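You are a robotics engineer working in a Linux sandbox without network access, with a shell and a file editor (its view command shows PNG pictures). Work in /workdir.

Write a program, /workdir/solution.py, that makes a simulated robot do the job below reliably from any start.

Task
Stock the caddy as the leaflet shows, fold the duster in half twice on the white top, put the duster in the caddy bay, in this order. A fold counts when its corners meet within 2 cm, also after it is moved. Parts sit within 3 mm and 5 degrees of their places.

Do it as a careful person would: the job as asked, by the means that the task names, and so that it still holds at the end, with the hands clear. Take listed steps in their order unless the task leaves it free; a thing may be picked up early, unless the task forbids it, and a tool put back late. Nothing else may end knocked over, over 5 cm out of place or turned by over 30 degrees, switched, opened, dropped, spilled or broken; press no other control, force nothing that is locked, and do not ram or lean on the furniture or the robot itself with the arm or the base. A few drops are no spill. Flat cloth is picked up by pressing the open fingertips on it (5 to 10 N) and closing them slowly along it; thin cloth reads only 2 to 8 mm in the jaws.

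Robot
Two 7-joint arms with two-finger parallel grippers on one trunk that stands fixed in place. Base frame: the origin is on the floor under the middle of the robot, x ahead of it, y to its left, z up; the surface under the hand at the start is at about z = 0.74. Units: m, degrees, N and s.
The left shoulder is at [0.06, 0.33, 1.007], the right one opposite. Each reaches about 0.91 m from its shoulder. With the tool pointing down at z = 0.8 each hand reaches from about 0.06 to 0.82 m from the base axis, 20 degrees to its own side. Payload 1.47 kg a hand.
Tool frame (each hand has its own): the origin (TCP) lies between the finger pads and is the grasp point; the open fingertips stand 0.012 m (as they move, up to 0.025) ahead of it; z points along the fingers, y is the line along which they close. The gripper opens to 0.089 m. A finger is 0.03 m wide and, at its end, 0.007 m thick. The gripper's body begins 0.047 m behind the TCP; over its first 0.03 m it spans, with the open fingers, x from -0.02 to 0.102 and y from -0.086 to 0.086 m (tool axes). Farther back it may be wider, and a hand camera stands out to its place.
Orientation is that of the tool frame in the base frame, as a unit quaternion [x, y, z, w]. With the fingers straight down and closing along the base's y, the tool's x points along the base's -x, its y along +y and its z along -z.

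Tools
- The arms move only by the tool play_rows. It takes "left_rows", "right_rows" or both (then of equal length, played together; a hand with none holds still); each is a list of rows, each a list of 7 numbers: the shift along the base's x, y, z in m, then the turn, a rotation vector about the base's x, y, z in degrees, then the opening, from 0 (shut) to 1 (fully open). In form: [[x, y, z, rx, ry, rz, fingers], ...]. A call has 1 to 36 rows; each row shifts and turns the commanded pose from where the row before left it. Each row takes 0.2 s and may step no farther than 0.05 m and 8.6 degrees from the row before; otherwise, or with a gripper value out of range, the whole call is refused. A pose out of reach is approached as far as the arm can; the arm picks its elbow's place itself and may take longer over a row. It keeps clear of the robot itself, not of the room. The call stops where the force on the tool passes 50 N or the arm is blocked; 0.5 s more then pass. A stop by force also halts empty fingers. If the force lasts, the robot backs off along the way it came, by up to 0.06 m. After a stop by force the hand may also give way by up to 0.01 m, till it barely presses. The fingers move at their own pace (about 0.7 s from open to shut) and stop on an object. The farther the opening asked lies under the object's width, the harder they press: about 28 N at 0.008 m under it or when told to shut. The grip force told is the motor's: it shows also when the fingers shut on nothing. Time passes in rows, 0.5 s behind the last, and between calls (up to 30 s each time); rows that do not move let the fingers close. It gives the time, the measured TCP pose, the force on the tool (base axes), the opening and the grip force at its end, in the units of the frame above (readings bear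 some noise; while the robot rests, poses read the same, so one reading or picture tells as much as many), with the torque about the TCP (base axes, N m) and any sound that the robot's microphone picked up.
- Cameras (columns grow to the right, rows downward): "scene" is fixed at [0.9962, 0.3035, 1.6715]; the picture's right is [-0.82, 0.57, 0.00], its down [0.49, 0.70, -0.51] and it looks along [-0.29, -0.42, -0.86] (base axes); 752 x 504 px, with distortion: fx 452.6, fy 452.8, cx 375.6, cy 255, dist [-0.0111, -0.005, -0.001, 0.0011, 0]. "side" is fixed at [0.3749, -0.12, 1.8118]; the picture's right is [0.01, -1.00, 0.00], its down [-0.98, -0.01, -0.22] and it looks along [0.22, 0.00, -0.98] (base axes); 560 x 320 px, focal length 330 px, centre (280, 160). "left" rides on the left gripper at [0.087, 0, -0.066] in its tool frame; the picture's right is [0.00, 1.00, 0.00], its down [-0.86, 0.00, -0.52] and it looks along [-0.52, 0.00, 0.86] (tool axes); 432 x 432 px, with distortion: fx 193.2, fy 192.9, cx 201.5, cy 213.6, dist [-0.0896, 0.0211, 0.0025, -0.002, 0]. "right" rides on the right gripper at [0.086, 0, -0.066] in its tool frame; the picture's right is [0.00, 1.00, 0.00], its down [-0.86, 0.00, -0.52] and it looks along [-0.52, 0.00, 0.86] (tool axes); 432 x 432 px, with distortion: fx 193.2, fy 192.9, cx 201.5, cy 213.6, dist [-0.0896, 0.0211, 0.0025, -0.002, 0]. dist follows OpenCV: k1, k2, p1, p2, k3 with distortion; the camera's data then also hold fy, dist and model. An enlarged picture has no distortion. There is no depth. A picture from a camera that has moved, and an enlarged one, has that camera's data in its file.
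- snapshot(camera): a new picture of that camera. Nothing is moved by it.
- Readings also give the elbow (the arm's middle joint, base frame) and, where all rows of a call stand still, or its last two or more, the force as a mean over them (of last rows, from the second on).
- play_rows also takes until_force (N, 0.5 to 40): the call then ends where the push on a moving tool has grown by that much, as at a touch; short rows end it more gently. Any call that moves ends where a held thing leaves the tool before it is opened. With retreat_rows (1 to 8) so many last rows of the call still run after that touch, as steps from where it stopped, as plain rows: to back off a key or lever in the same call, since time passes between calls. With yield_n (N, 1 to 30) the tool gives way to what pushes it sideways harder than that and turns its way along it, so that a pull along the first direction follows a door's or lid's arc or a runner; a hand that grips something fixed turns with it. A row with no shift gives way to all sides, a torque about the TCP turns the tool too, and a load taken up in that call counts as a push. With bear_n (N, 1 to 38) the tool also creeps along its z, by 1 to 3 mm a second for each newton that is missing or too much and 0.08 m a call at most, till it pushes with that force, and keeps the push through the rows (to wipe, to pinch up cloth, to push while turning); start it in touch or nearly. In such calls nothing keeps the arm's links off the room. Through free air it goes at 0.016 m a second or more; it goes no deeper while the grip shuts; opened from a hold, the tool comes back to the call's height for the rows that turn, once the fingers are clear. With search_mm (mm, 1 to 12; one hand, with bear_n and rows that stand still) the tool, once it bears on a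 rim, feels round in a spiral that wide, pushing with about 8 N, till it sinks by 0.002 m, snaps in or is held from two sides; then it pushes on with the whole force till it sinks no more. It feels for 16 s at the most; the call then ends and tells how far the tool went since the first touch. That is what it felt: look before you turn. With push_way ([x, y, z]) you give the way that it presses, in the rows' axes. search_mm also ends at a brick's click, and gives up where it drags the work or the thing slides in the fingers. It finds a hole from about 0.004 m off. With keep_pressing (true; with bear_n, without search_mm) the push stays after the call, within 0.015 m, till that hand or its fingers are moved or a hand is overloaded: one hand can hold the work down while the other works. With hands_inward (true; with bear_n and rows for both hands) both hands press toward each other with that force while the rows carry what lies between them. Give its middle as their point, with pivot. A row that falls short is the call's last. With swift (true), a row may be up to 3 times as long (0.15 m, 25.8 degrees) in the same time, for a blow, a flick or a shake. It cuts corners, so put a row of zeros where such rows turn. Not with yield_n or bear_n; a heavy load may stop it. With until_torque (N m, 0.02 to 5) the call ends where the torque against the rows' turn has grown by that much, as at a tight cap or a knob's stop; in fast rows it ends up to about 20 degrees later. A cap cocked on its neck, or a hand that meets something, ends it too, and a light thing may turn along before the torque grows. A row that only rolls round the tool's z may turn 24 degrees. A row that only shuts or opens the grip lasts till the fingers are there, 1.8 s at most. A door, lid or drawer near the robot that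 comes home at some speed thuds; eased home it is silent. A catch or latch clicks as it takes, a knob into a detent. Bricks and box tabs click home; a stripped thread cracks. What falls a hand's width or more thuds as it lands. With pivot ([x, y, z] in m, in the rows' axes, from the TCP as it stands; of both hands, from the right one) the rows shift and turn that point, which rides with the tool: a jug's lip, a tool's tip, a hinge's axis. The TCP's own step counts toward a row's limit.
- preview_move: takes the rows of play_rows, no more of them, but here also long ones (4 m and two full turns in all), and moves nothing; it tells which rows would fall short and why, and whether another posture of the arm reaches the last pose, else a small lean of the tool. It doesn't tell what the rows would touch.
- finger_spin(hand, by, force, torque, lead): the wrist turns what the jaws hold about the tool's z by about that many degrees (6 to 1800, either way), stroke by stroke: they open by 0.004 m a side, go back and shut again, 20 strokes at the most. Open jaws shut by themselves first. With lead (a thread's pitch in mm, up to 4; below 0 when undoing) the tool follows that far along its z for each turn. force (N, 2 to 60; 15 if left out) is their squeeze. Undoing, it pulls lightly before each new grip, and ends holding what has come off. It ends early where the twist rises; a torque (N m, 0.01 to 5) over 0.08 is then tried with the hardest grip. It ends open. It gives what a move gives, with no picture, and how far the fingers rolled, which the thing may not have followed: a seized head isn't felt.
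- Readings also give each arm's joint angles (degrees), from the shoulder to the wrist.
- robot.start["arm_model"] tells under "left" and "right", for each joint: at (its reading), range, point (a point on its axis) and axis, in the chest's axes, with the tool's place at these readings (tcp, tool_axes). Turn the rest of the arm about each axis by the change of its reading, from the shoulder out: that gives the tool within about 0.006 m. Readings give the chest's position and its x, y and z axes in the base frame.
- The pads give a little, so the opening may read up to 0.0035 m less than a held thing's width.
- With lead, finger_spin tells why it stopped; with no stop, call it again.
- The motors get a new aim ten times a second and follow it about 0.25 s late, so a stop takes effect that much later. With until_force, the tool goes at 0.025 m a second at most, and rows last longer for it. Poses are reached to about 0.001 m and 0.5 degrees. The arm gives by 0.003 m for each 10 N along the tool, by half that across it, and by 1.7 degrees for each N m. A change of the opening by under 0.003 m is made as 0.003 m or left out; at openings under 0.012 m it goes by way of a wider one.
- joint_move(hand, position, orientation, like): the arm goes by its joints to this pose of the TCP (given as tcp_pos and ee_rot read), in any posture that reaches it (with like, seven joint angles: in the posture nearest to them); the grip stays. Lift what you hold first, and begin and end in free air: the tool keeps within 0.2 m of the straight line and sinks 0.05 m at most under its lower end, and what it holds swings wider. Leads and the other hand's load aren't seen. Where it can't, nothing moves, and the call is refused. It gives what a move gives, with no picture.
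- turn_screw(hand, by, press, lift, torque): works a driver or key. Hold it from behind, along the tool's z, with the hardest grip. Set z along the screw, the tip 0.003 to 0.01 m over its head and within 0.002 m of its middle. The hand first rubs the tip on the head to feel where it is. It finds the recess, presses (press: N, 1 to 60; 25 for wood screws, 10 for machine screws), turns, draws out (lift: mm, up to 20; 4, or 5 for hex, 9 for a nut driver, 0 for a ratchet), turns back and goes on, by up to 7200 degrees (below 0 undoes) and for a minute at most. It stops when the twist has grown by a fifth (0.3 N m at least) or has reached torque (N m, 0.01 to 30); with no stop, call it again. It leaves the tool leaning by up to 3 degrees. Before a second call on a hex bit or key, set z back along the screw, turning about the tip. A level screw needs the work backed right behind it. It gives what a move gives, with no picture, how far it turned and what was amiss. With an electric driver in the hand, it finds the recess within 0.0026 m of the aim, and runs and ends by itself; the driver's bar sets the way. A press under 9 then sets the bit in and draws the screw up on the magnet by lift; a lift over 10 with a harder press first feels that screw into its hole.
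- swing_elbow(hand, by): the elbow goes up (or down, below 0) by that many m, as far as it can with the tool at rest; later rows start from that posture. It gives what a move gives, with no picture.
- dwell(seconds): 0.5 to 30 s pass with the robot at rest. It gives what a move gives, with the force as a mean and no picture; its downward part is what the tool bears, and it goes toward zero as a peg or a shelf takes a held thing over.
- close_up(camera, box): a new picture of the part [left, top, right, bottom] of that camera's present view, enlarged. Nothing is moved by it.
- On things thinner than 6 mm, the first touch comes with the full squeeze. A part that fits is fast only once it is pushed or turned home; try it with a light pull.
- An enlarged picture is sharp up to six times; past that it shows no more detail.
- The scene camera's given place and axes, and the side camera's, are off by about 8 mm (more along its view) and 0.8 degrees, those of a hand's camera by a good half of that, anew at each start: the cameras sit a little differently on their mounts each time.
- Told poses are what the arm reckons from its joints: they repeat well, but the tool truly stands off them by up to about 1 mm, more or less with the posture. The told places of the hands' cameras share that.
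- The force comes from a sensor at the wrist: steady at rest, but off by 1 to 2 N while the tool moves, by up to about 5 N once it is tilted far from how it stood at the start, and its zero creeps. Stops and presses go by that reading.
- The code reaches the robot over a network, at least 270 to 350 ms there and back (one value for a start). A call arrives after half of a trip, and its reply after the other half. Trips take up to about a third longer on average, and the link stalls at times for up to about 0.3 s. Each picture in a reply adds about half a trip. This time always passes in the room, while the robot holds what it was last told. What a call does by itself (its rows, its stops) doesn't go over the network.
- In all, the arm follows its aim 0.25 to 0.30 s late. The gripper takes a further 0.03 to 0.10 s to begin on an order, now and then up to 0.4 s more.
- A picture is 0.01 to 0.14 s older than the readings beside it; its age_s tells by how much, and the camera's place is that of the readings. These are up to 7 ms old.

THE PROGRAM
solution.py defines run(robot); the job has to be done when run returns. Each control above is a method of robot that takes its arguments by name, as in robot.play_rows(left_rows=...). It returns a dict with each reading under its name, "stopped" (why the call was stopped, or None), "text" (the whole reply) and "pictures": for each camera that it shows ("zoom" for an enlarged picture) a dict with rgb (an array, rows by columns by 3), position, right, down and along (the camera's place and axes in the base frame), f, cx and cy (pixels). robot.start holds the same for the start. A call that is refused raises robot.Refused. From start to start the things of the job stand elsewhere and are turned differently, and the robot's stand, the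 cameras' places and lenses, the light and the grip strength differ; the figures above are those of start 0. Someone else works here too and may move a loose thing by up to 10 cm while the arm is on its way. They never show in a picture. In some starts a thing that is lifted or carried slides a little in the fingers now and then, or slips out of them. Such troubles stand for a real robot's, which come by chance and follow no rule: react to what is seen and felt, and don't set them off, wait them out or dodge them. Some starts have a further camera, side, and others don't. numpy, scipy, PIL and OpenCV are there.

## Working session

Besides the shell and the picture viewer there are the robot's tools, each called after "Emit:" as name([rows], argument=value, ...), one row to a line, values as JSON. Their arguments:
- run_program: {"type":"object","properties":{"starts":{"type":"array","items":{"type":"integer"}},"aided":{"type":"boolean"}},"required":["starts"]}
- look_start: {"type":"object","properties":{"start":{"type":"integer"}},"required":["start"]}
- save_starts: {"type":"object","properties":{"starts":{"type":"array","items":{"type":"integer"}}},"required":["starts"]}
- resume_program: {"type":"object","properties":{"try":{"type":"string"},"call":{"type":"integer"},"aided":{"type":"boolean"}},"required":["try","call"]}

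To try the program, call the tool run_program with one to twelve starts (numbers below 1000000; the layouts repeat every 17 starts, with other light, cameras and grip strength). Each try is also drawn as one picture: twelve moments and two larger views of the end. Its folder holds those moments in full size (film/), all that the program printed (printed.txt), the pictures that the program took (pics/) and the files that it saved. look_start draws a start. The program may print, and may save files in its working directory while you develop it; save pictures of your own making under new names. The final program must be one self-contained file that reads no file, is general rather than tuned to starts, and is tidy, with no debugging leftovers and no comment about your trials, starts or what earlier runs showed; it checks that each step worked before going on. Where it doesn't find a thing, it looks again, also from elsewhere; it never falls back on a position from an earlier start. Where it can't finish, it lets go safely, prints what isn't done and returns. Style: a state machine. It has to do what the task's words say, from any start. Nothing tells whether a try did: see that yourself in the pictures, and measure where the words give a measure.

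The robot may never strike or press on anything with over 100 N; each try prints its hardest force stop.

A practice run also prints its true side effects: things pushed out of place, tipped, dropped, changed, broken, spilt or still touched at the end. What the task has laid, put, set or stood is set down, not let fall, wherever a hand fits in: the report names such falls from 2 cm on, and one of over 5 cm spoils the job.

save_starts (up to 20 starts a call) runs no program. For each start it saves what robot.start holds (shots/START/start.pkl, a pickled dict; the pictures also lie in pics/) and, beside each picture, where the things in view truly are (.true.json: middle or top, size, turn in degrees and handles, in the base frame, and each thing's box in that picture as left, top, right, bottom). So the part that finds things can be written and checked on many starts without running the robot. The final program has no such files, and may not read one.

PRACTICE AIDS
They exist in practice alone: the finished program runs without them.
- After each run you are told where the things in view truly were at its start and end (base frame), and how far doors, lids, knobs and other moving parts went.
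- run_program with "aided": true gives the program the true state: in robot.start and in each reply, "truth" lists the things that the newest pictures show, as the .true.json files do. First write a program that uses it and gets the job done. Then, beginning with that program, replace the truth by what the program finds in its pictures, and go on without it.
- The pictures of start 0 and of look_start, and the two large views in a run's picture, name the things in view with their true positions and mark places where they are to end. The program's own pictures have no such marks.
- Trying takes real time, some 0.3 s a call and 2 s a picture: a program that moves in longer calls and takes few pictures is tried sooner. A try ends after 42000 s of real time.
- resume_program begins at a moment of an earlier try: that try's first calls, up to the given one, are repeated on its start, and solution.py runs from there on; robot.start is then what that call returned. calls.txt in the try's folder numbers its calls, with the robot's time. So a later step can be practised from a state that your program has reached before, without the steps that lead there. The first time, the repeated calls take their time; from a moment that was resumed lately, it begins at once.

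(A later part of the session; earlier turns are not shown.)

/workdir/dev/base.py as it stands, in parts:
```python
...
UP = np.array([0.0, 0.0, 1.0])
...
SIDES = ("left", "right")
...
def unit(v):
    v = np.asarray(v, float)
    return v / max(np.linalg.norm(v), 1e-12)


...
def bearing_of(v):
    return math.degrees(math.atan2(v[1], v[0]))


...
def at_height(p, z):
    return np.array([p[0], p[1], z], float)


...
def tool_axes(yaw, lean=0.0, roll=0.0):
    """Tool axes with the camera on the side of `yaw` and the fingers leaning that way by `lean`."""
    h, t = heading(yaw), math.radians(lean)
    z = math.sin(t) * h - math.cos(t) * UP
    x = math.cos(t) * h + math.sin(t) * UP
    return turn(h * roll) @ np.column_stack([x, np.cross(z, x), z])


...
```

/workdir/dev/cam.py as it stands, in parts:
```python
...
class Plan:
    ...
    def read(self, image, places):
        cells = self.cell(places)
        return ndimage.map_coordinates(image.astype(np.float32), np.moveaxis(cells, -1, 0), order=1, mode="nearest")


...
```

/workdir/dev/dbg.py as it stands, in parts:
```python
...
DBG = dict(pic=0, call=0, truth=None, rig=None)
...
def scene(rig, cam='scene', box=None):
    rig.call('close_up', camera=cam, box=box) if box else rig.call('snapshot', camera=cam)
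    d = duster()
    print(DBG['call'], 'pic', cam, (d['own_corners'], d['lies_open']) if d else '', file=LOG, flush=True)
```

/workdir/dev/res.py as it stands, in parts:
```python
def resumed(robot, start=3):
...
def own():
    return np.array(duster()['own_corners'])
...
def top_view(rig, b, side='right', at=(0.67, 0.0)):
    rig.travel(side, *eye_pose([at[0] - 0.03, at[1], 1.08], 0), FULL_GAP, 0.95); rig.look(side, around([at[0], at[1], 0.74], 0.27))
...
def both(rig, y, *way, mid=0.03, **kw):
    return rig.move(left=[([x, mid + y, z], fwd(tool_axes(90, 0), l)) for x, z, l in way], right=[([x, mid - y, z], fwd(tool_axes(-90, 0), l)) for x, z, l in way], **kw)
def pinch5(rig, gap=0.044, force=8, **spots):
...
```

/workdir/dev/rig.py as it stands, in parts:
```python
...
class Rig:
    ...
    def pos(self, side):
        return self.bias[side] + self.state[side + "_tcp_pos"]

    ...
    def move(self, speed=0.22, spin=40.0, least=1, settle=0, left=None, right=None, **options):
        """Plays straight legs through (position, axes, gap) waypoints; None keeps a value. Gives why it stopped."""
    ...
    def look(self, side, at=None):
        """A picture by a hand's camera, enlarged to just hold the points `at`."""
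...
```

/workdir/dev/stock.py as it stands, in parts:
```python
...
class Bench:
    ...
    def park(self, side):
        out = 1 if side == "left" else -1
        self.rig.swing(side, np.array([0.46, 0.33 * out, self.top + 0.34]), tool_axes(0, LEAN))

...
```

```bash
cd /workdir/dev && cat stock.py && cat e4.py
```

```text
# ---------------------------------------------------------------- what is on the top

Grip = collections.namedtuple("Grip", "tcp yaw lean gap width")


class Bench:
    """What is known of the top and the things on it."""

    def __init__(self, rig):
        self.rig = rig
        self.top, self.front = 0.74, None
        self.caddy, self.hand = None, "right"
        self.parts, self.seated, self.duster = [], set(), []

    def park(self, side):
        out = 1 if side == "left" else -1
        self.rig.swing(side, np.array([0.46, 0.33 * out, self.top + 0.34]), tool_axes(0, LEAN))

    def rise(self, side, height):
        here = self.rig.pos(side)
        if here[2] < self.top + height - 0.003:
            self.rig.go(side, (at_height(here, self.top + height),))

    def travel(self, tcp, axes, gap=None, **options):
        self.rig.travel(self.hand, tcp, axes, gap, self.top + 0.19, **options)

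    def look_down(self, eye, yaw, at):
        """A picture of the points `at` by the working hand, from the place `eye` or as near to it as the arm gets."""
        rig, side = self.rig, self.hand
        poses = [eye_pose(eye - back * heading(rig.azimuth(side, eye)), yaw, lean)
                 for back in np.arange(0, 0.4, 0.02) for lean in (LEAN, 40)]
        self.rise(side, 0.11)
        self.travel(*next(pose for pose in poses if rig.slack(side, *pose) > 0.005), FULL_GAP)
        return rig.look(side, at)

    def find_caddy(self):
        rig, views = self.rig, []
        for side in SIDES:
            self.rise(side, 0.2)
            self.park(side)
            rig.grip(side, FULL_GAP)
            views.append(rig.look(side))
        for x, y in ((0.6, -0.35), (0.6, 0.35), (0.6, 0.0), (None, None)):
            self.caddy = find_caddy(views, self.top)
            if self.caddy is not None:
                self.hand = "left" if self.caddy.origin[1] > 0 else "right"
                return
            if x is not None:
                side = "left" if y > 0 else "right"
                rig.go(side, ([x, y, self.top + 0.3], tool_axes(0, LEAN)))
                views.append(rig.look(side))
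                self.park(side)
        raise Trouble("the caddy was not found")

    def block_corners(self):
        return self.caddy.world([[a, b, 0] for a in (-0.09, 0.035) for b in (-0.135, 0.135)])

    def calibrate(self):
        """Learns how the working hand's camera sits, and the top's height, from several views of the block."""
        rig, side, views = self.rig, self.hand, []
        for distance, yaw, lean in ((0.21, 0, 30), (0.21, 45, 30), (0.25, 50, 48), (0.19, 0, 18), (0.21, -45, 30),
                                    (0.25, -50, 48)):
            pose = aim_pose(self.caddy.origin, distance, self.caddy.yaw + yaw, lean)
            if rig.slack(side, *pose) > 0:
                self.travel(*pose)
                views.append(rig.look(side, self.block_corners()))
        if len(views) < 3:
            raise Trouble("the caddy is out of reach")
        rough, _, _ = fit_caddy(views[:1], self.caddy, np.zeros(6))
        caddy, mount, share = fit_caddy(views, rough, np.zeros(6), True, reaches=(0.014, 0.01, 0.005, 0.0025, 0.0015))
        note("calibrated", caddy.origin, caddy.yaw, mount, share)
        if share < 0.6:
            raise Trouble("the caddy's edges were not made out")
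        self.caddy, rig.mount[side], self.top = caddy, mount, caddy.origin[2] - Caddy.BLOCK

    def track_caddy(self, view, others=()):
        """Brings the caddy's pose up to date from a view of its block. Tells whether the edges fit."""
        filled = [index for kind, index in self.seated if kind is CAPACITOR]
        for reaches in ((0.004, 0.002, 0.0015), (0.012, 0.006, 0.003, 0.0015)):
            view.hide([p.hull(0.002) for p in (*self.stocked(), *others)])
            caddy, _, share = fit_caddy([view], self.caddy, self.rig.mount[self.hand], filled=filled, reaches=reaches)
            view.hide([])
            note("caddy", caddy.origin, caddy.yaw, share)
            if share > 0.62:
                self.caddy = caddy
                return True
        return False

    def relocate_caddy(self, view):
        """Finds the caddy anew in a view from high above."""
        if not self.track_caddy(view):
            self.caddy = find_caddy([view], self.top) or self.caddy
            self.track_caddy(view)

    def seat(self, kind, index):
        """A part as it sits in its place."""
        if kind is CAPACITOR:
            return Part(kind, self.caddy.world([0, index * Caddy.PITCH, kind.pin]))
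        return Part(kind, self.caddy.world([Caddy.PIN_ROW, index * Caddy.PITCH, 0]))

    def stocked(self):
        return [self.seat(*place) for place in self.seated]

    def levels(self):
        """The heights at which a loose part may rest, each with the test for where that can be."""
        def free_block(xy):
            ok = self.caddy.on_block(xy, 0.005)
            for part in self.stocked():
                ok &= np.linalg.norm(xy - part.foot[:2], axis=-1) > 0.022
            return ok

        def free_top(xy):
            reach = np.linalg.norm(xy - self.rig.shoulder[self.hand][:2], axis=-1)
            return (self.caddy.distance(xy) > 0.008) & (self.inland(xy) > 0.004) & (reach < 0.89)

        return [(self.top, free_top),
                (self.top + Caddy.FLOOR, lambda xy: self.caddy.in_bay(xy, 0.008)), (self.top + Caddy.BLOCK, free_block)]

    def inland(self, points):
        """How far points lie behind the top's near edge."""
        return points[..., 0] - self.front[0] - self.front[1] * points[..., 1]

    def detect(self, views, low, high, level, allowed, close=False):
        """What looks like a part on a level, standing or lying."""
        standing = find_parts(views, low, high, level, allowed, 0.001 if close else 0.0015)
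        for view in views:
            view.hide([] if close else [p.hull(0.002) for p in self.stocked() + standing if p.score > 0.88])
        lying = find_lying(views, low, high, level, allowed, *((0.001, 5) if close else (0.002, 10)))
        for view in views:
            view.hide([])
        return standing + lying

    def survey(self, wide):
        """Finds the loose parts beside the caddy; if `wide`, also farther off and on the caddy."""
        out, views = 1 if self.hand == "left" else -1, []
        eyes = [(0.66, 0.2), (0.66, 0.0), (0.56, 0.1)]
        if wide:
            eyes += [(0.58, -0.16), (0.8, 0.08), (0.8, 0.36), (0.7, 0.56), (0.6, 0.38)]
        for x, y in eyes:
            eye = np.array([x, y * out, self.top + 0.33])
            views.append(self.look_down(eye, 0, at_height(eye, self.top) + [[0.3, 0, 0], [-0.15, 0.24, 0], [-0.15, -0.24, 0]]))
        self.front = self.front or find_front(views, self.top)
        if wide:
            self.relocate_caddy(views[-3])
        half = 0.55 if wide else 0.36
        low, high = [self.front[0] - 0.04, 0.1 * out - half], [0.97, 0.1 * out + half]
        finds = [p for level in self.levels()[:3 if wide else 1] for p in self.detect(views, low, high, *level)]
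        self.parts = apart([p for p in finds if p.score > 0.6], lambda p: p.score - 0.2 * p.lying)
        plan = Plan(low, high, 0.012)
        yellow = plan.mean(views, self.top + 0.01, lambda view: view.yellow > 0.17)[0] > 0.6
        heights = np.minimum(ndimage.distance_transform_edt(yellow) * plan.step, 0.065)
        self.duster = [solid(xy, self.top + z, 0.008) for xy, z in zip(plan.xy[yellow], heights[yellow])]
        note("survey", self.front, len(self.duster), [(p.kind.name, p.middle.round(3).tolist(), p.lying and round(bearing_of(p.axis)), round(float(p.score), 2)) for p in self.parts])

    def close_look(self, part, yaw):
        """Looks at a part and its neighbours from right above. Gives the part as seen, or None if it is not there."""
        view = self.look_down(at_height(part.middle, self.top + 0.215) - 0.01 * heading(yaw), yaw,
                              around(at_height(part.middle, part.level + 0.03), 0.085))
        level = min(self.levels(), key=lambda level: abs(level[0] - part.level))
        fits = [verified(p, view) for p in self.detect([view], part.middle - 0.075, part.middle + 0.075, *level, True)]
        fresh = apart([p for p in fits if p.score > 0.6])
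        note("close look", [(p.kind.name, p.middle.round(4).tolist(), p.lying and round(bearing_of(p.axis)), round(float(p.score), 2)) for p in fits])
        fresh = [p.reversed() if p.lying and p.axis @ part.axis < 0 else p for p in fresh]
        self.parts = fresh + [p for p in self.parts if p is not part and all(math.dist(p.middle[:2], q.middle[:2]) > (
            0.04 if p.lying or q.lying else 0.02) for q in fresh)]
        same = [p for p in fresh if p.kind is part.kind and math.dist(p.middle[:2], part.middle[:2]) < 0.025]
        return same[0] if same else None

    def solids(self, near, skip=None):
        """The things in the way around a place."""
        things = [p.solid() for p in self.parts + self.stocked() if p is not skip] + self.duster
        return np.array(self.caddy.solids() + [s for s in things if math.dist(s[:2], near[:2]) < 0.18])

    def slab(self):
        """The top itself, as a solid."""
        ahead = -math.degrees(math.atan(self.front[1]))
        return solid([self.front[0], 0, 0] + heading(ahead), self.top, 0.0, (1.0, 2.0), ahead)

    def best_grip(self, part, grips):
        """Of (grip, merit) pairs, the one that is best when room for the hand counts too; with its merit."""
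        solids, best = self.solids(part.middle, part), (None, -np.inf)
        for grip, merit in grips:
            axes = tool_axes(grip.yaw, grip.lean)
            if merit + 0.006 < best[1] or abs(wrap(grip.yaw - self.rig.azimuth(self.hand, grip.tcp))) > 105:
                continue
            if min(self.rig.slack(self.hand, grip.tcp + up * UP, axes) for up in (0, 0.06)) > 0.008:
                room = room_among(solids, grip.tcp + hand_points(grip.gap) @ axes.T)
                if room > 0.0005 and merit + min(room, 0.006) > best[1]:
                    best = grip, merit + min(room, 0.006)
        return best

    def upright_grips(self, part):
        """Grips with the fingers' lowest corners beside a standing part, as deep as its kind is gripped."""
        kind, straight = part.kind, self.rig.azimuth(self.hand, part.foot)
        for lean, play, yaw in itertools.product((LEAN, 40, 50), (0.006, 0.0035, 0.002), straight + np.arange(-100, 101, 5)):
            corner = tool_axes(yaw, lean) @ [-0.0142, 0, tip_length(2 * kind.radius) - 0.0005]
            tcp = part.foot + (kind.height - kind.grip_depth) * UP + (lean - 45) * 0.0002 * heading(yaw) - corner
            merit = 0.6 * play - 0.00002 * abs(yaw - (straight + self.caddy.yaw) / 2) - 0.0003 * (lean - LEAN)
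            yield Grip(tcp, yaw, lean, 2 * (kind.radius + play), 2 * kind.radius), merit

    def lying_grip(self, part, quarter, lean, shift, play):
        """A grip on a lying part, across it or by its ends, with the fingers just clear of what it lies on."""
        yaw = bearing_of(part.axis) + 90 * quarter
        axes, width = tool_axes(yaw, lean), part.kind.height if quarter % 2 else 2 * part.kind.radius
        tcp = part.middle + shift * heading(yaw)
        lowest = (tcp + hand_points(width) @ axes.T)[:, 2].min()
        return Grip(tcp + axes[:, 2] * (part.level + 0.003 - lowest) / axes[2, 2], yaw, lean, width + 2 * play, width)

    def lying_grips(self, part):
        for quarter, lean, shift, play in itertools.product(range(4), (0, LEAN, 45), (0, 0.005, -0.005, -0.01), (0.007, 0.004)):
            yield self.lying_grip(part, quarter, lean, shift, play), 0.6 * play - 0.2 * abs(shift) - 0.001 * (quarter % 2)

    def righting_grips(self, part):
        """Grips from straight above, near the upper end, that let a quarter turn stand the part up."""
        return [(self.lying_grip(part, 0, 0, 0.0075, play), 0.6 * play) for play in (0.007, 0.004)]

    def free_spot(self, held, gap, poses, far):
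        """Where a held part has most room. `poses` are (place, axes, merit); gives the tool's pose there."""
        best = (-np.inf, None, None)
        for place, axes, merit in poses:
            part = held.moved(np.zeros(3), axes)
            tcp = at_height(place - part.middle, self.top - part.level)
            if merit + far < best[0] or self.rig.slack(self.hand, tcp + 0.06 * UP, axes) < 0.015:
                continue
            solids = self.solids(place)
            hand = room_among(solids, tcp + hand_points(gap) @ axes.T)
            room = room_among(solids, at_height(tcp + part.middle, -1.0)[None]) - part.kind.radius
            if hand > 0.004 and room > 0.016 and merit + min(room, far) > best[0]:
                best = (merit + min(room, far), tcp, axes)
        if best[1] is None:
            raise Trouble("there is no room to set a part down")
        return best[1:]

    def open_places(self):
        middle = 0.1 if self.hand == "left" else -0.1
        places = Plan([self.front[0], middle - 0.2], [0.85, middle + 0.2], 0.02).at(self.top).reshape(-1, 3)
        reach = np.linalg.norm((places - self.rig.shoulder[self.hand])[:, :2], axis=1)
        return places[(self.inland(places) > 0.06) & (self.caddy.distance(places) > 0.03) & (reach > 0.53) & (reach < 0.68)]


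# ---------------------------------------------------------------- handling the parts

class Stocker:
    """Takes the loose parts, stands fallen ones up and sets them in their places."""

    CARRY = 0.066

    def __init__(self, bench):
        self.bench, self.rig = bench, bench.rig
        self.held, self.grip, self.taken_at = None, None, None

    @property
    def hand(self):
        return self.bench.hand

    def carried(self):
        return self.held.moved(self.rig.pos(self.hand), self.rig.axes(self.hand))

    def holds(self):
        return self.held is not None and -0.005 < self.rig.gap(self.hand) - self.grip.width < 0.003

    def take(self, part, grip):
        """Closes the fingers on a part, after a last look from just above it."""
        rig, bench, side = self.rig, self.bench, self.hand
        axes = tool_axes(grip.yaw, grip.lean)
        lowest = (grip.tcp + hand_points(grip.gap) @ axes.T)[:, 2].min()
        over = grip.tcp + (max(bench.top, part.level) + self.CARRY - 0.008 - lowest) * UP
        bench.travel(at_height(over, max(rig.pos(side)[2], over[2])), axes, grip.gap)
        rig.go(side, (over, axes))
        view = rig.look(side, part.hull(0.011))
        seen = verified(part, view)
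        note("last look", (seen.middle - part.middle) * 1000, seen.score)
        if seen.score < 0.4 or np.linalg.norm(seen.middle - part.middle) > 0.0025:
            raise Trouble("a part was no longer where it had been seen")
        if rig.go(side, (grip.tcp, axes), until_force=4):
            if rig.pos(side)[2] > grip.tcp[2] + 0.003:
                raise Trouble("the fingers met something on their way down")
            rig.go(side, (rig.pos(side) + 0.001 * UP,))
        rig.grip(side, grip.width - 0.01, 3)
        bench.parts = [p for p in bench.parts if p is not part]
        R = rig.axes(side)
        self.held, self.grip, self.taken_at = part.moved(-rig.pos(side) @ R, R.T), grip, part.middle
        self.held = self.held.moved([0, -self.held.middle[1], 0], np.eye(3))
        if not self.holds():
            raise Trouble("the fingers did not close on the part")

    def carry(self, tcp, axes):
        """Carries the held part to a pose or over it, no higher than the things on the way ask for."""
        rig, bench, side = self.rig, self.bench, self.hand
        start, R = rig.pos(side), rig.axes(side)
        twist, shape = turn_between(R, axes), np.vstack([hand_points(self.grip.width), self.held.hull()])
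        shares = np.linspace(0, 1, 1 + math.ceil(max(math.dist(start[:2], tcp[:2]) / 0.023, np.linalg.norm(twist) / 7, 1)))
        way = [(at_height(start + t * (tcp - start), 0.0), turn(t * twist) @ R) for t in shares]
        heights = []
        for place, turned in way:
            beside, above = offsets_from(np.vstack([bench.solids(place), bench.slab()]), place + shape @ turned.T)
            heights.append(0.009 - above[beside < 0.012].min(initial=start[2]))
        heights = np.maximum.accumulate(np.maximum(heights, start[2]))
        heights = np.r_[heights, [max(heights[-1], tcp[2])] * 2][2:]
        stopped = rig.go(side, *[(at_height(place, z), turned) for (place, turned), z in zip(way, heights)], speed=0.12)
        if not self.holds():
            raise Trouble("a part slipped out of the fingers")
        if stopped and stopped != SHORT:
            raise Trouble("the hand was stopped on its way")

    def let_go(self):
        self.rig.grip(self.hand, self.grip.width + 0.008)
        self.held = None
        self.bench.rise(self.hand, 0.125)

    def set_down(self, tcp, axes):
        """Carries the held part over, lowers it until it touches and lets go."""
        rig, side = self.rig, self.hand
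        self.carry(tcp, axes)
        if rig.go(side, (tcp + 0.01 * UP, axes), speed=0.1):
            raise Trouble("the free place was not reached")
        if not self.holds() or not rig.go(side, (tcp - 0.008 * UP, axes), until_force=3):
            raise Trouble("a part did not touch down")
        self.let_go()

    def put_aside(self):
        """Sets the held part down in a free place, the same way up as it was taken."""
        rig, side = self.rig, self.hand
        poses = [(place, tool_axes(rig.azimuth(side, place), self.grip.lean), 0.0) for place in self.bench.open_places()]
        self.set_down(*self.bench.free_spot(self.held, self.grip.width + 0.008, poses, 0.05))

    def choose(self, kind):
        """Of the parts of a kind, the one that is easiest to take, seen from close by. None if there is none."""
        bench = self.bench
        while any(p.kind is kind for p in bench.parts):
            plans = [(p, *bench.best_grip(p, [] if p.lying else bench.upright_grips(p))) for p in bench.parts if p.kind is kind]
            part, grip, _ = max(plans, key=lambda plan: max(plan[2], -1.0) + 0.03 * min(plan[0].score, 0.8))
            part = bench.close_look(part, grip.yaw if grip else self.rig.azimuth(self.hand, part.middle))
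            if part:
                return part
        return None

    def pick(self, part):
        grip, _ = self.bench.best_grip(part, self.bench.upright_grips(part))
        if not grip:
            raise Trouble(f"a {part.kind.name} stands where it cannot be taken")
        note("pick", part.kind.name, grip[1:])
        self.take(part, grip)

    def upper_end(self, part):
        """Turns what is known of a lying part so that its axis points to the end that belongs up."""
        rig, bench, side = self.rig, self.bench, self.hand
        yaw = rig.azimuth(side, part.middle)
        if part.kind is not CAPACITOR:
            return part if part.axis @ heading(yaw) > 0 else part.reversed()
        lean = 0.0
        for aside in (0.0, 0.1, -0.1):
            eye = at_height(part.middle, bench.top + 0.215) + aside * np.cross(part.axis, UP)
            lean += label_lean(part, bench.look_down(eye, yaw, part.hull(0.005)))
            note("label", lean)
            if abs(lean) > 6:
                break
        if abs(lean) < 1.5 and self.taken_at is not None:
            lean = (part.middle - self.taken_at) @ part.axis
        return part if lean >= 0 else part.reversed()

    def right(self, part):
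        """Stands a fallen part up near the top's edge, or first lays it where that can be done."""
        rig, bench, side = self.rig, self.bench, self.hand
        kind, bench.parts = part.kind, [p for p in bench.parts if p is not part]
        part = bench.close_look(self.upper_end(part), rig.azimuth(side, part.middle))
        if part is None or not part.lying:
            raise Trouble(f"the fallen {kind.name} was not found again")
        grip, _ = bench.best_grip(part, bench.righting_grips(part))
        note("right", part.middle, part.axis, grip)
        if grip:
            self.take(part, grip)
            places = [np.array([bench.front[0] + bench.front[1] * y + 0.032, y, 0]) for y in np.arange(-0.3, 0.3, 0.01)]
            ahead = -math.degrees(math.atan(bench.front[1]))
            poses = [(place, tool_axes(ahead, 90), -0.05 * abs(place[1])) for place in places if bench.caddy.distance(place) > 0.05]
            tcp, axes = bench.free_spot(self.held, grip.width + 0.008, poses, 0.04)
            self.carry(tcp + 0.02 * heading(ahead), tool_axes(ahead, 0))
            self.set_down(tcp, axes)
            rig.go(side, (at_height(tcp, bench.top + 0.19), tool_axes(ahead, LEAN)))
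            return
        grip, _ = bench.best_grip(part, bench.lying_grips(part))
        note("shift", grip)
        if not grip:
            raise Trouble(f"the fallen {kind.name} cannot be taken")
        self.take(part, grip)
        twist = bearing_of(part.axis) - grip.yaw
        turns = sorted(range(-90, 91, 30), key=lambda t: abs(wrap(t + twist)))[:2]
        poses = [(place, tool_axes(rig.azimuth(side, place) + t, grip.lean), -0.0002 * abs(wrap(t + twist)))
                 for place in bench.open_places() for t in turns]
        tcp, axes = bench.free_spot(self.held, grip.width + 0.008, poses, 0.05)
        self.taken_at = tcp + axes @ self.held.foot
        self.set_down(tcp, axes)

    def sight_held(self):
        """Looks how the held part sits in the fingers."""
        rig, side, part = self.rig, self.hand, self.carried()
        view = rig.look(side, part.hull(0.012))
        R, part = rig.axes(side), self.carried()
        for reaches in ((0.004, 0.002, 0.001), (0.008, 0.005, 0.003, 0.002, 0.001)):
            foot, axis, share = fit_part(part.kind, view, part.foot, R[:, 1], reaches)
            note("held", (foot - part.foot) * 1000, axis, share)
            if share > 0.6:
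                self.held = Part(part.kind, foot, axis).moved(-rig.pos(side) @ R, R.T)
                return
        raise Trouble("the held part was not made out")

    def press_home(self, home, axes):
        """Lowers the held part; where it catches on a rim, circles it under a light push. Tells whether it is home."""
        rig, side = self.rig, self.hand
        for radius in (0.0, 0.0008, 0.0016):
            if radius:
                middle = at_height(home, rig.pos(side)[2])
                rig.go(side, *[(p,) for p in (middle, *around(middle, radius), middle)], bear_n=7, push_way=[0, 0, -1])
            if rig.pos(side)[2] - home[2] > 0.0:
                rig.go(side, (at_height(rig.pos(side) if radius else home, home[2] - 0.006), axes), until_force=4)
            note("left", radius, (rig.pos(side) - home) * 1000, rig.force(side))
            if rig.pos(side)[2] - home[2] < 0.0015:
                return self.holds()
        return False

    def place(self, index):
        """Sets the held part in its place."""
        rig, bench, side, kind = self.rig, self.bench, self.hand, self.held.kind
        for _ in range(3):
            axes = tool_axes(bench.caddy.yaw, self.grip.lean)
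            stand_off = at_height(bench.seat(kind, index).foot, bench.top + self.CARRY) - 0.028 * heading(bench.caddy.yaw)
            self.carry(stand_off - axes @ self.held.foot, axes)
            if rig.flipped(side) or np.linalg.norm(self.carried().foot - stand_off) > 0.005:
                bench.travel(stand_off - axes @ self.held.foot, axes)
            if not bench.track_caddy(rig.look(side, bench.block_corners()), [self.carried()]):
                raise Trouble("the caddy was no longer where it had been seen")
            self.sight_held()
            seat = bench.seat(kind, index).foot
            tilt = np.degrees(np.cross(axes @ self.held.axis, UP))
            axes = tool_axes(bench.caddy.yaw, self.grip.lean)
            if np.linalg.norm(tilt) > 2.5:
                axes = turn(tilt) @ axes
            home = seat - axes @ self.held.foot
            rig.go(side, (home + (bench.top + self.CARRY - seat[2]) * UP, axes), (home + (abs(kind.pin) + 0.006) * UP,), speed=0.12)
            if self.press_home(home, axes):
                self.let_go()
                bench.seated.add((kind, index))
                return
        raise Trouble(f"a {kind.name} would not go into its place")

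    def check(self):
        """Looks over the block and strikes out the places whose part is not seen in them."""
        bench = self.bench
        views = [bench.look_down(bench.caddy.world([-0.04, y, 0.21]), bench.caddy.yaw, bench.block_corners())
                 for y in (0.05, -0.05)]
        bench.relocate_caddy(views[-1])
        for kind, index in list(bench.seated):
            seat, view = bench.seat(kind, index), views[index < 0]
            sunk = max(-kind.pin, 0.0)
            foot, _, share = fit_part(kind._replace(height=kind.height - sunk) if sunk else kind, view, seat.foot + sunk * UP)
            note("check", kind.name, index, (foot - seat.foot) * 1000, share)
            if share < 0.3 or math.dist(foot[:2], seat.foot[:2]) > 0.004:
                bench.seated.discard((kind, index))
def stock_all(rig, b):
    st = Stocker(b)
    b.find_caddy(); b.calibrate(); b.survey(False)
    fails = 0
    while fails < 9:
        todo = [(k, i) for k in KINDS for i in k.seats if (k, i) not in b.seated]
        if not todo:
            st.check(); break
        kind, index = todo[0]
        try:
            part = st.choose(kind)
            if part and not part.lying:
                st.pick(part); st.place(index)
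            elif part:
                fails += 1; st.right(part); b.survey(False)
            else:
                fails += 1; b.survey(True)
        except Trouble as e:
            note('TROUBLE', e); fails += 1
            if st.holds(): st.put_aside()
            elif st.held: st.let_go()
            b.survey(False)
    b.rise('right', 0.14); b.park('right')
def run(robot):
    rig = Rig(robot)
    b = Bench(rig)
    try:
        stock_all(rig, b)
    except Exception:
        note(traceback.format_exc())
    finally:
        print('seated', len(b.seated))
```

```bash
cd /workdir/dev && ./show 4 330 025:306,307,309,311,315 >/dev/null; ls /workdir/runs/025_start3 /workdir/runs/025_start3/c; ./ll 025 . 150
```

```text
/workdir/runs/025_start3:
c
calls.txt
film
film.png
log.txt
pics
printed.txt
solution.py

/workdir/runs/025_start3/c:
306.pkl
306.png
307.pkl
307.png
309.pkl
309.png
311.pkl
311.png
315.pkl
315.png
322.pkl
322.png
324.pkl
324.png
325.pkl
325.png
327.pkl
327.png
329.pkl
329.png
334.pkl
334.png
m306.pkl
m307.pkl
m309.pkl
m311.pkl
m315.pkl
m322.pkl
m325.pkl
m327.pkl
m329.pkl
m334.pkl
305 t603.9/71 |l[.700 .189 .810] F[-1. -.7 .7] g2.4/23 |r[ .699 -.128 .810] F[.7 .1 . ] g2.4/17 
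306 pic left ([[.692,.195,.773][.612,.181,.741][.609,-.128,.741][.691,-.131,.768]],.54)
307 pic right ([[.692,.195,.773][.612,.181,.741][.609,-.128,.741][.691,-.131,.768]],.54)
308 t607.4/82 |l[.658 .185 .771] F[-1.2 -.5 2.2] g2.4/24 |r[ .657 -.133 .771] F[ .8 .4 -.8] g2.4/18 
309 pic left ([[.648,.186,.742][.611,.18,.741][.602,-.126,.741][.643,-.132,.742]],.51)
310 t610.5/88 |l[.658 .186 .771] F[-.7 -.6 .7] g49.5/0 |r[ .658 -.133 .771] F[.7 .2 .1] g49.5/0 
311 pic left ([[.645,.185,.743][.611,.18,.741][.602,-.126,.741][.634,-.128,.742]],.51)
312 t612.6/90 |l[.658 .185 .852] F[-1.1 -.5 .6] g49.5/0 |r[ .658 -.133 .852] F[.7 . .4] g49.5/0 
313 joint t616.4/92 |l[.458 .329 1.079] F[ .7 -.5 -.3] g49.5/0 
314 t619.8/93 |r[.618 .029 .978] F[.4 .3 1.1] g88.4/0 
315 pic right ([[.645,.185,.743][.611,.18,.741][.602,-.126,.741][.634,-.128,.742]],.51)
316 joint t622.8/95 |r[ .460 -.330 1.080] F[.5 .2 .8] g88.4/0 
317 t625.6/96 |l[.701 .153 .833] F[-1.3 -.4 .1] g43.6/0 
318 t627.4/97 |l[.702 .152 .772] F[-1.1 -.8 .9] g43.6/0 
319 t628.9/99 |l[.702 .152 .767] F[-3.1 -.4 6.2] g43.6/1 
320 t631.8/105 |l[.705 .154 .768] F[-.7 1.1 7.7] g2.4/17 
321 t633.3/108 |l[.702 .152 .770] F[-1. -.7 .7] g2.4/17 
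322 pic left ([[.654,.187,.743][.616,.18,.741][.598,-.123,.741][.642,-.124,.742]],.48)
323 t636.6/118 |l[.698 .025 .890] F[-.9 -.4 .5] g2.4/18 
324 pic scene ([[.676,.074,.884][.691,.147,.741][.598,-.123,.741][.641,-.124,.742]],.36)
325 pic left ([[.676,.074,.884][.691,.147,.741][.598,-.123,.741][.641,-.124,.742]],.36)
326 t639.9/129 |l[ .696 -.046 .821] F[-.2 . -.2] g2.4/18 
327 pic left ([[.668,.005,.799][.704,.126,.741][.598,-.123,.741][.641,-.124,.742]],.34)
328 t642.5/136 |l[ .694 -.081 .777] F[-.6 -.4 .6] g2.4/18 
329 pic left ([[.678,-.056,.792][.704,.107,.741][.597,-.122,.741][.64,-.124,.745]],.31)
330 t645.8/144 |l[ .694 -.082 .776] F[-.1 -.5 .1] g49.5/0 
331 t647.3/147 |l[ .693 -.082 .856] F[-.3 -.5 .1] g49.5/0 
332 joint t650.3/149 |l[.459 .33 1.079] F[ .7 -.5 -.1] g49.5/0 
333 t653.8/150 |r[ .618 -.031 .980] F[.5 .3 .9] g88.4/0 
334 pic right ([[.681,-.03,.775][.705,.108,.741][.597,-.123,.741][.641,-.124,.742]],.32)
```

```bash
cd /workdir/dev && ./show 4 380 025:306,307,309,311,315,322,325,334 >/dev/null; ls /workdir/v
```

```text
a.png
b.png
scenes0.png
scenes1.png
scenes2.png
```

View /workdir/v/a.png

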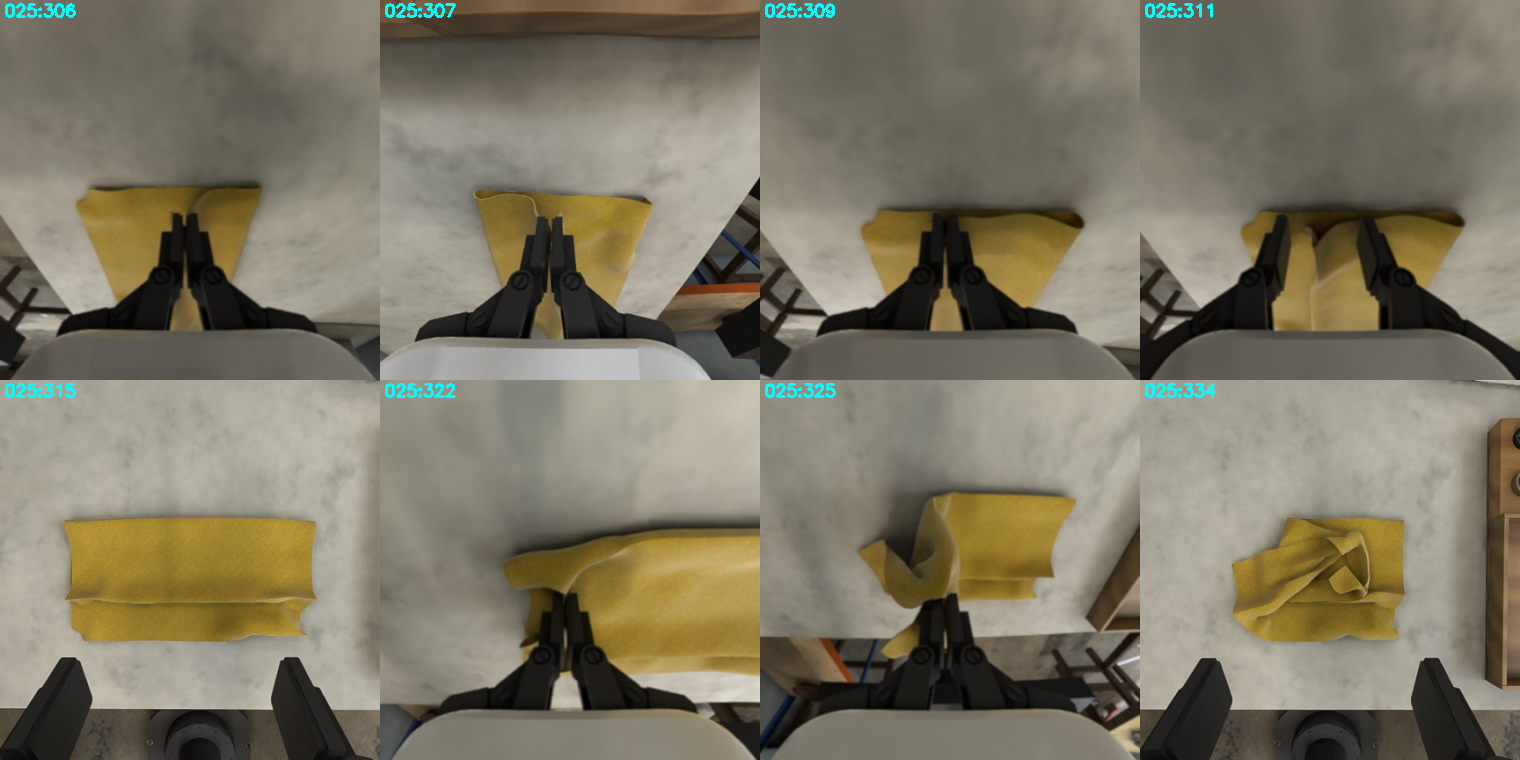

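```bash
cd /workdir/dev && cat > x10.py <<'E'
def run(robot):
    DBG['first'] = 302
    rig, b = resumed(robot)
    y = 0.161
    both(rig, y, (0.45, 1.08, 30), (0.45, 0.92, 10), speed=0.12); scene(rig)
    both(rig, y, (0.60, 0.83, 15), (0.85, 0.785, 45), speed=0.1)
    both(rig, y, (0.85, 0.768, 45), speed=0.05); rig.look('left')
    rig.move(left=[(None, None, 0.04)], right=[(None, None, 0.04)], least=4)
    rig.move(**{s: [(rig.pos(s) + 0.08 * UP,)] for s in SIDES})
    b.park('left'); top_view(rig, b, at=(0.69, 0.03))
    c = own(); e = unit(at_height(c[1] - c[2], 0)); n = np.cross(e, UP)
    p, q = c[1] + 0.165 * n - 0.01 * e, c[2] + 0.165 * n + 0.01 * e
    pinch5(rig, left=(p, tool_axes(bearing_of(e), 0)), right=(q, tool_axes(bearing_of(-e), 0)))
    rig.look('left'); rig.look('right')
    y = np.linalg.norm(rig.pos('left') - rig.pos('right')) / 2; mid = (p[1] + q[1]) / 2
    both(rig, y, (0.68, 0.85, 0), (0.60, 0.945, 0), mid=mid, speed=0.08); scene(rig); rig.look('left')
    both(rig, y, (0.62, 0.90, 0), (0.76, 0.79, 20), (0.78, 0.775, 25), mid=mid, speed=0.08); rig.look('left')
    rig.move(left=[(None, None, 0.04)], right=[(None, None, 0.04)], least=4)
    rig.move(**{s: [(rig.pos(s) + 0.08 * UP,)] for s in SIDES})
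    b.park('left'); top_view(rig, b, at=(0.69, 0.03))
E
./mk base.py cam.py caddy.py parts.py rig.py stock.py dbg.py res.py x10.py; cat x7.py x8.py; ./ll 024 "^30[0-4]" 170
```

```text
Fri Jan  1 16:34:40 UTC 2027
def run(robot):
    DBG['first'] = 291
    rig, b = resumed(robot)
    c = own(); e = unit(at_height(c[0] - c[3], 0)); n = np.cross(e, UP)
    pinch5(rig, right=(c[3] + 0.027 * n + 0.008 * e, tool_axes(bearing_of(-e), 0)), left=(c[0] + 0.027 * n - 0.008 * e, tool_axes(bearing_of(e), 0)))
    rig.look('right'); rig.look('left')
    assert min(rig.gap(s) for s in SIDES) > 0.001
    both(rig, 0.15, (0.60, 0.85, 0), (0.56, 1.13, 45), speed=0.15)
    both(rig, 0.18, (0.56, 1.13, 45), until_force=2)
    scene(rig)
    y = (rig.pos('left')[1] - rig.pos('right')[1]) / 2 - 0.004
    both(rig, y, (0.53, 1.11, 45), (0.55, 1.05, 45), (0.82, 0.80, 35), speed=0.12)
    scene(rig)
    both(rig, y, (0.69, 0.91, 20), (0.60, 0.83, 0), speed=0.1)
    rig.look('left'); rig.look('right'); scene(rig)
def try_pinch(rig, side, mid, ax, gap, rows, force, shift=np.zeros(3), undo=True):
    p = touch_tcp(mid, ax, gap)
    rig.go(side, (p + 0.03 * UP, ax, gap))
    rig.go(side, (p + 0.008 * UP,), (p - 0.01 * UP,), until_force=4)
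    q = rig.pos(side); t = rig.state['time_s']
    rig.go(side, (q + shift, None, 0.0), least=rows, settle=1, bear_n=force, push_way=[0, 0, -1])
    note('PINCH', np.round(mid[:2], 3), round(bearing_of(ax[:, 0])), gap, rows, force, '->', rig.gap(side), rig.state[side + '_grasp_force'], rig.state['time_s'] - t)
    rig.go(side, (at_height(q, rig.pos(side)[2]), None, gap), least=4, settle=1, bear_n=3, push_way=[0, 0, -1])
    rig.go(side, (rig.pos(side) + 0.03 * UP,))
def run(robot):
    DBG['first'] = 291
    rig, b = resumed(robot)
    c = own(); e = unit(at_height(c[0] - c[3], 0)); n = np.cross(e, UP)
    rig.look('right', around([0.75, 0, 0.74], 0.1))
    rig.travel('right', np.array([0.6, -0.15, 0.83]), tool_axes(bearing_of(-e), 0))
    for k, (gap, rows, force) in enumerate([(0.036, 10, 6), (0.036, 6, 10), (0.044, 8, 6), (0.052, 8, 6), (0.06, 8, 6)]):
        try_pinch(rig, 'right', c[3] + n * (0.005 + gap / 2) + e * 0.007, tool_axes(bearing_of(-e), 0), gap, rows, force)
        rig.look('right'); c = own()
    for k, (gap, rows, force) in enumerate([(0.03, 8, 6), (0.036, 8, 6), (0.044, 8, 6)]):
        try_pinch(rig, 'right', c[3] + n * 0.09 + e * (0.09 + 0.03 * k), tool_axes(bearing_of(n), 0), gap, rows, force)
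    top_view(rig, b)
300 t592.9/47 |l[.560 .180 1.129] F[ 1.6 -.6 -.9] g2.4/23 |r[ .559 -.120 1.129] F[.2 .1 1.5] g2.4/18 
301 t594.8/53 |l[.559 .194 1.13 ] F[ 1.3 -1.3 -.4] g2.4/24 |r[ .559 -.132 1.130] F[-.2 1.2 1.7] g2.4/18 TOUCH 
302 pic scene ([[.58,.2,1.094][.614,.185,.835][.601,-.133,.838][.584,-.136,1.094]],.13)
303 t600.8/70 |l[.820 .189 .800] F[ .9 -.3 -.4] g2.4/23 |r[ .821 -.130 .799] F[.1 .4 1.1] g2.4/17 
304 pic scene ([[.834,.196,.764][.612,.181,.741][.609,-.128,.741][.837,-.133,.76]],.74)
```

Emit:
resume_program(try="024_start3", call=302, aided=true)

```text
start 3: the program crashed; ended at 628 s after 15 calls; force stops 0; side effects: none; picture: runs/026_start3/film.png
truly, at the start (base frame, m): spare capacitor middle [0.548, -0.193, 0.766], turned -87.0 degrees; spare capacitor middle [0.653, -0.166, 0.766], turned -114.0 degrees; spare capacitor middle [0.678, 0.064, 0.766], turned -128.0 degrees; spare capacitor middle [0.766, -0.102, 0.766], turned -54.0 degrees; spare capacitor middle [0.764, -0.191, 0.766], turned -120.0 degrees; spare bearing middle [0.706, -0.071, 0.745], turned -85.0 degrees; spare bearing middle [0.596, -0.124, 0.745], turned -72.0 degrees; spare bearing middle [0.54, -0.128, 0.745], turned -92.0 degrees; rubber bobbin middle [0.624, -0.019, 0.753], turned -110.0 degrees; rubber bobbin middle [0.822, -0.156, 0.753], turned -71.0 degrees; duster middle [0.671, 0.211, 0.761], its own corners [[0.72, 0.25, 0.741], [0.786, 0.159, 0.742], [0.646, 0.246, 0.792], [0.588, 0.315, 0.744]], 22% lying open; white top top [0.845, -0.065, 0.74], turned -90.0 degrees; caddy bay top [0.649, -0.375, 0.746], turned -90.0 degrees
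truly, at the end (base frame, m): spare capacitor middle [0.857, -0.423, 0.772], turned -93.0 degrees; spare capacitor middle [0.858, -0.471, 0.772], turned -119.0 degrees; spare capacitor middle [0.857, -0.374, 0.772], turned -147.0 degrees; spare capacitor middle [0.857, -0.327, 0.772], turned -63.0 degrees; spare capacitor middle [0.857, -0.279, 0.772], turned -127.0 degrees; spare bearing middle [0.799, -0.326, 0.773], turned -98.0 degrees; spare bearing middle [0.799, -0.279, 0.773], turned -82.0 degrees; spare bearing middle [0.799, -0.375, 0.773], turned -105.0 degrees; rubber bobbin middle [0.798, -0.422, 0.781], turned -126.0 degrees; rubber bobbin middle [0.799, -0.471, 0.781], turned -78.0 degrees; duster middle [0.774, 0.032, 0.742], its own corners [[0.868, 0.201, 0.742], [0.614, 0.2, 0.741], [0.616, -0.135, 0.741], [0.868, -0.136, 0.743]], 87% lying open; white top top [0.845, -0.065, 0.74], turned -90.0 degrees; caddy bay top [0.65, -0.375, 0.746], turned -90.0 degrees
Traceback (most recent call last):
  File "solution.py", line 1348, in run
    pinch5(rig, left=(p, tool_axes(bearing_of(e), 0)), right=(q, tool_axes(bearing_of(-e), 0)))
    ~~~~~~^^^^^^^^^^^^^^^^^^^^^^^^^^^^^^^^^^^^^^^^^^^^^^^^^^^^^^^^^^^^^^^^^^^^^^^^^^^^^^^^^^^^^
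  File "solution.py", line 1331, in pinch5
    rig.travel(s, p + 0.07 * UP, ax, gap, 0.93)
    ~~~~~~~~~~^^^^^^^^^^^^^^^^^^^^^^^^^^^^^^^^^
  File "solution.py", line 706, in travel
    raise Trouble("a pose was not reached")
<run_path>.Trouble: a pose was not reached
```

```bash
cd /workdir/dev && ./ll 026 . 170; ./show 3 400 026:303-320 >/dev/null
```

```text
303 t598.9/51 |l[.450 .191 .920] F[-.3 -.7 .1] g2.4/23 |r[ .450 -.131 .920] F[.8 .4 .7] g2.4/17 
304 pic scene ([[.447,.196,.88][.488,.183,.612][.473,-.134,.614][.45,-.135,.876]],.1)
305 t605.0/69 |l[.849 .191 .784 ] F[ 1.2 -.8 -.3] g2.4/23 |r[ .849 -.130 .783] F[-.4 . 1.7] g2.4/17 
306 t606.3/73 |l[.851 .190 .773] F[ 3. -.2 4. ] g2.4/24 |r[ .851 -.130 .774] F[-.4 -.2 6. ] g2.4/17 
307 pic left ([[.868,.198,.741][.614,.2,.741][.616,-.135,.741][.876,-.134,.744]],.81)
308 t610.5/85 |l[.851 .189 .775] F[ 1.7 -.6 2.3] g39.6/0 |r[ .851 -.130 .776] F[-1.2 . 4.2] g40.5/0 
309 t612.0/86 |l[.849 .190 .848] F[ 1.6 -.7 .1] g40.0/0 |r[ .849 -.130 .849] F[-.1 -.3 1.9] g40.5/0 
310 joint t615.9/88 |l[.459 .329 1.080] F[ .8 -.7 -.1] g40.0/0 
311 t619.2/90 |r[.618 .029 .980] F[ .6 -.1 1.1] g88.9/0 
312 pic right ([[.868,.201,.742][.614,.2,.741][.616,-.135,.741][.868,-.136,.743]],.87)
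313 t624.0/92 |l[.768 .195 .840] F[-.9 -.5 1. ] g42.9/0 ['left hand out of reach,approached as far as the arm can: row 12 (row 12: the arm is stretched; short by .013 m a
314 t625.2/93 |l[.766 .196 .850] F[-1. -.8 .6] g42.9/0 ['left hand out of reach,approached as far as the arm can: row 1 (row 1: the arm is stretched; short by .02 m and .
REFUSED joint_move it found no way there; nothing moved
316 t627.0/93 |l[.766 .196 .860] F[-1.1 -.8 .7] g42.9/0 ['left hand out of reach,approached as far as the arm can: row 1 (row 1: the arm is stretched; short by .031 m and
317 t628.3/94 |l[.767 .196 .856] F[-.9 -.6 .7] g42.9/0 ['left hand out of reach,approached as far as the arm can: row 1 (row 1: the arm is stretched; short by .027 m and 
```

View /workdir/v/a.png

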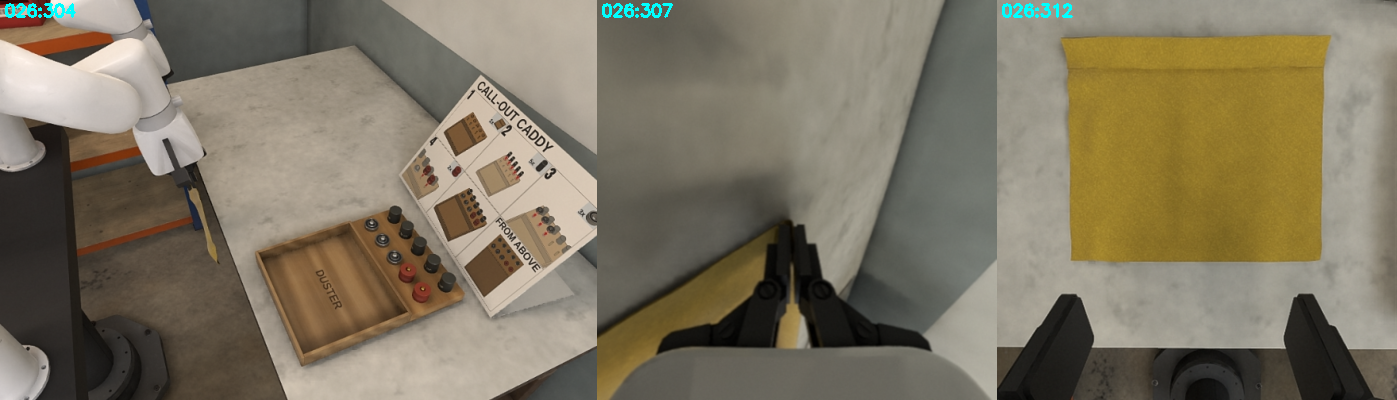

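```bash
cd /workdir/dev && python3 - <<'E'
s=open('x10.py').read()
s=s.replace("(0.60, 0.83, 15), (0.85, 0.785, 45)","(0.58, 0.83, 10), (0.765, 0.785, 20)").replace("(0.85, 0.768, 45), speed=0.05); rig.look('left')","(0.77, 0.775, 20), speed=0.05)").replace("speed=0.12); scene(rig)","speed=0.12)").replace("0.165 * n","0.168 * n")
open('x10.py','w').write(s)
E
./mk base.py cam.py caddy.py parts.py rig.py stock.py dbg.py res.py x10.py
```

```text
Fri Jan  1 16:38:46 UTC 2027
```

Emit:
resume_program(try="024_start3", call=302, aided=true)

```text
start 3: the program ran to its end; ended at 660 s after 26 calls; force stops 0; side effects: none; picture: runs/027_start3/film.png
truly, at the start (base frame, m): spare capacitor middle [0.548, -0.193, 0.766], turned -87.0 degrees; spare capacitor middle [0.653, -0.166, 0.766], turned -114.0 degrees; spare capacitor middle [0.678, 0.064, 0.766], turned -128.0 degrees; spare capacitor middle [0.766, -0.102, 0.766], turned -54.0 degrees; spare capacitor middle [0.764, -0.191, 0.766], turned -120.0 degrees; spare bearing middle [0.706, -0.071, 0.745], turned -85.0 degrees; spare bearing middle [0.596, -0.124, 0.745], turned -72.0 degrees; spare bearing middle [0.54, -0.128, 0.745], turned -92.0 degrees; rubber bobbin middle [0.624, -0.019, 0.753], turned -110.0 degrees; rubber bobbin middle [0.822, -0.156, 0.753], turned -71.0 degrees; duster middle [0.671, 0.211, 0.761], its own corners [[0.72, 0.25, 0.741], [0.786, 0.159, 0.742], [0.646, 0.246, 0.792], [0.588, 0.315, 0.744]], 22% lying open; white top top [0.845, -0.065, 0.74], turned -90.0 degrees; caddy bay top [0.649, -0.375, 0.746], turned -90.0 degrees
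truly, at the end (base frame, m): spare capacitor middle [0.857, -0.423, 0.772], turned -93.0 degrees; spare capacitor middle [0.858, -0.471, 0.772], turned -119.0 degrees; spare capacitor middle [0.857, -0.374, 0.772], turned -147.0 degrees; spare capacitor middle [0.857, -0.327, 0.772], turned -63.0 degrees; spare capacitor middle [0.857, -0.279, 0.772], turned -127.0 degrees; spare bearing middle [0.799, -0.326, 0.773], turned -98.0 degrees; spare bearing middle [0.799, -0.279, 0.773], turned -82.0 degrees; spare bearing middle [0.799, -0.375, 0.773], turned -105.0 degrees; rubber bobbin middle [0.798, -0.422, 0.781], turned -126.0 degrees; rubber bobbin middle [0.799, -0.471, 0.781], turned -78.0 degrees; duster middle [0.731, 0.032, 0.743], its own corners [[0.657, 0.199, 0.741], [0.645, 0.197, 0.741], [0.653, -0.134, 0.743], [0.663, -0.135, 0.741]], 50% lying open; white top top [0.845, -0.065, 0.74], turned -90.0 degrees; caddy bay top [0.65, -0.375, 0.746], turned -90.0 degrees
```

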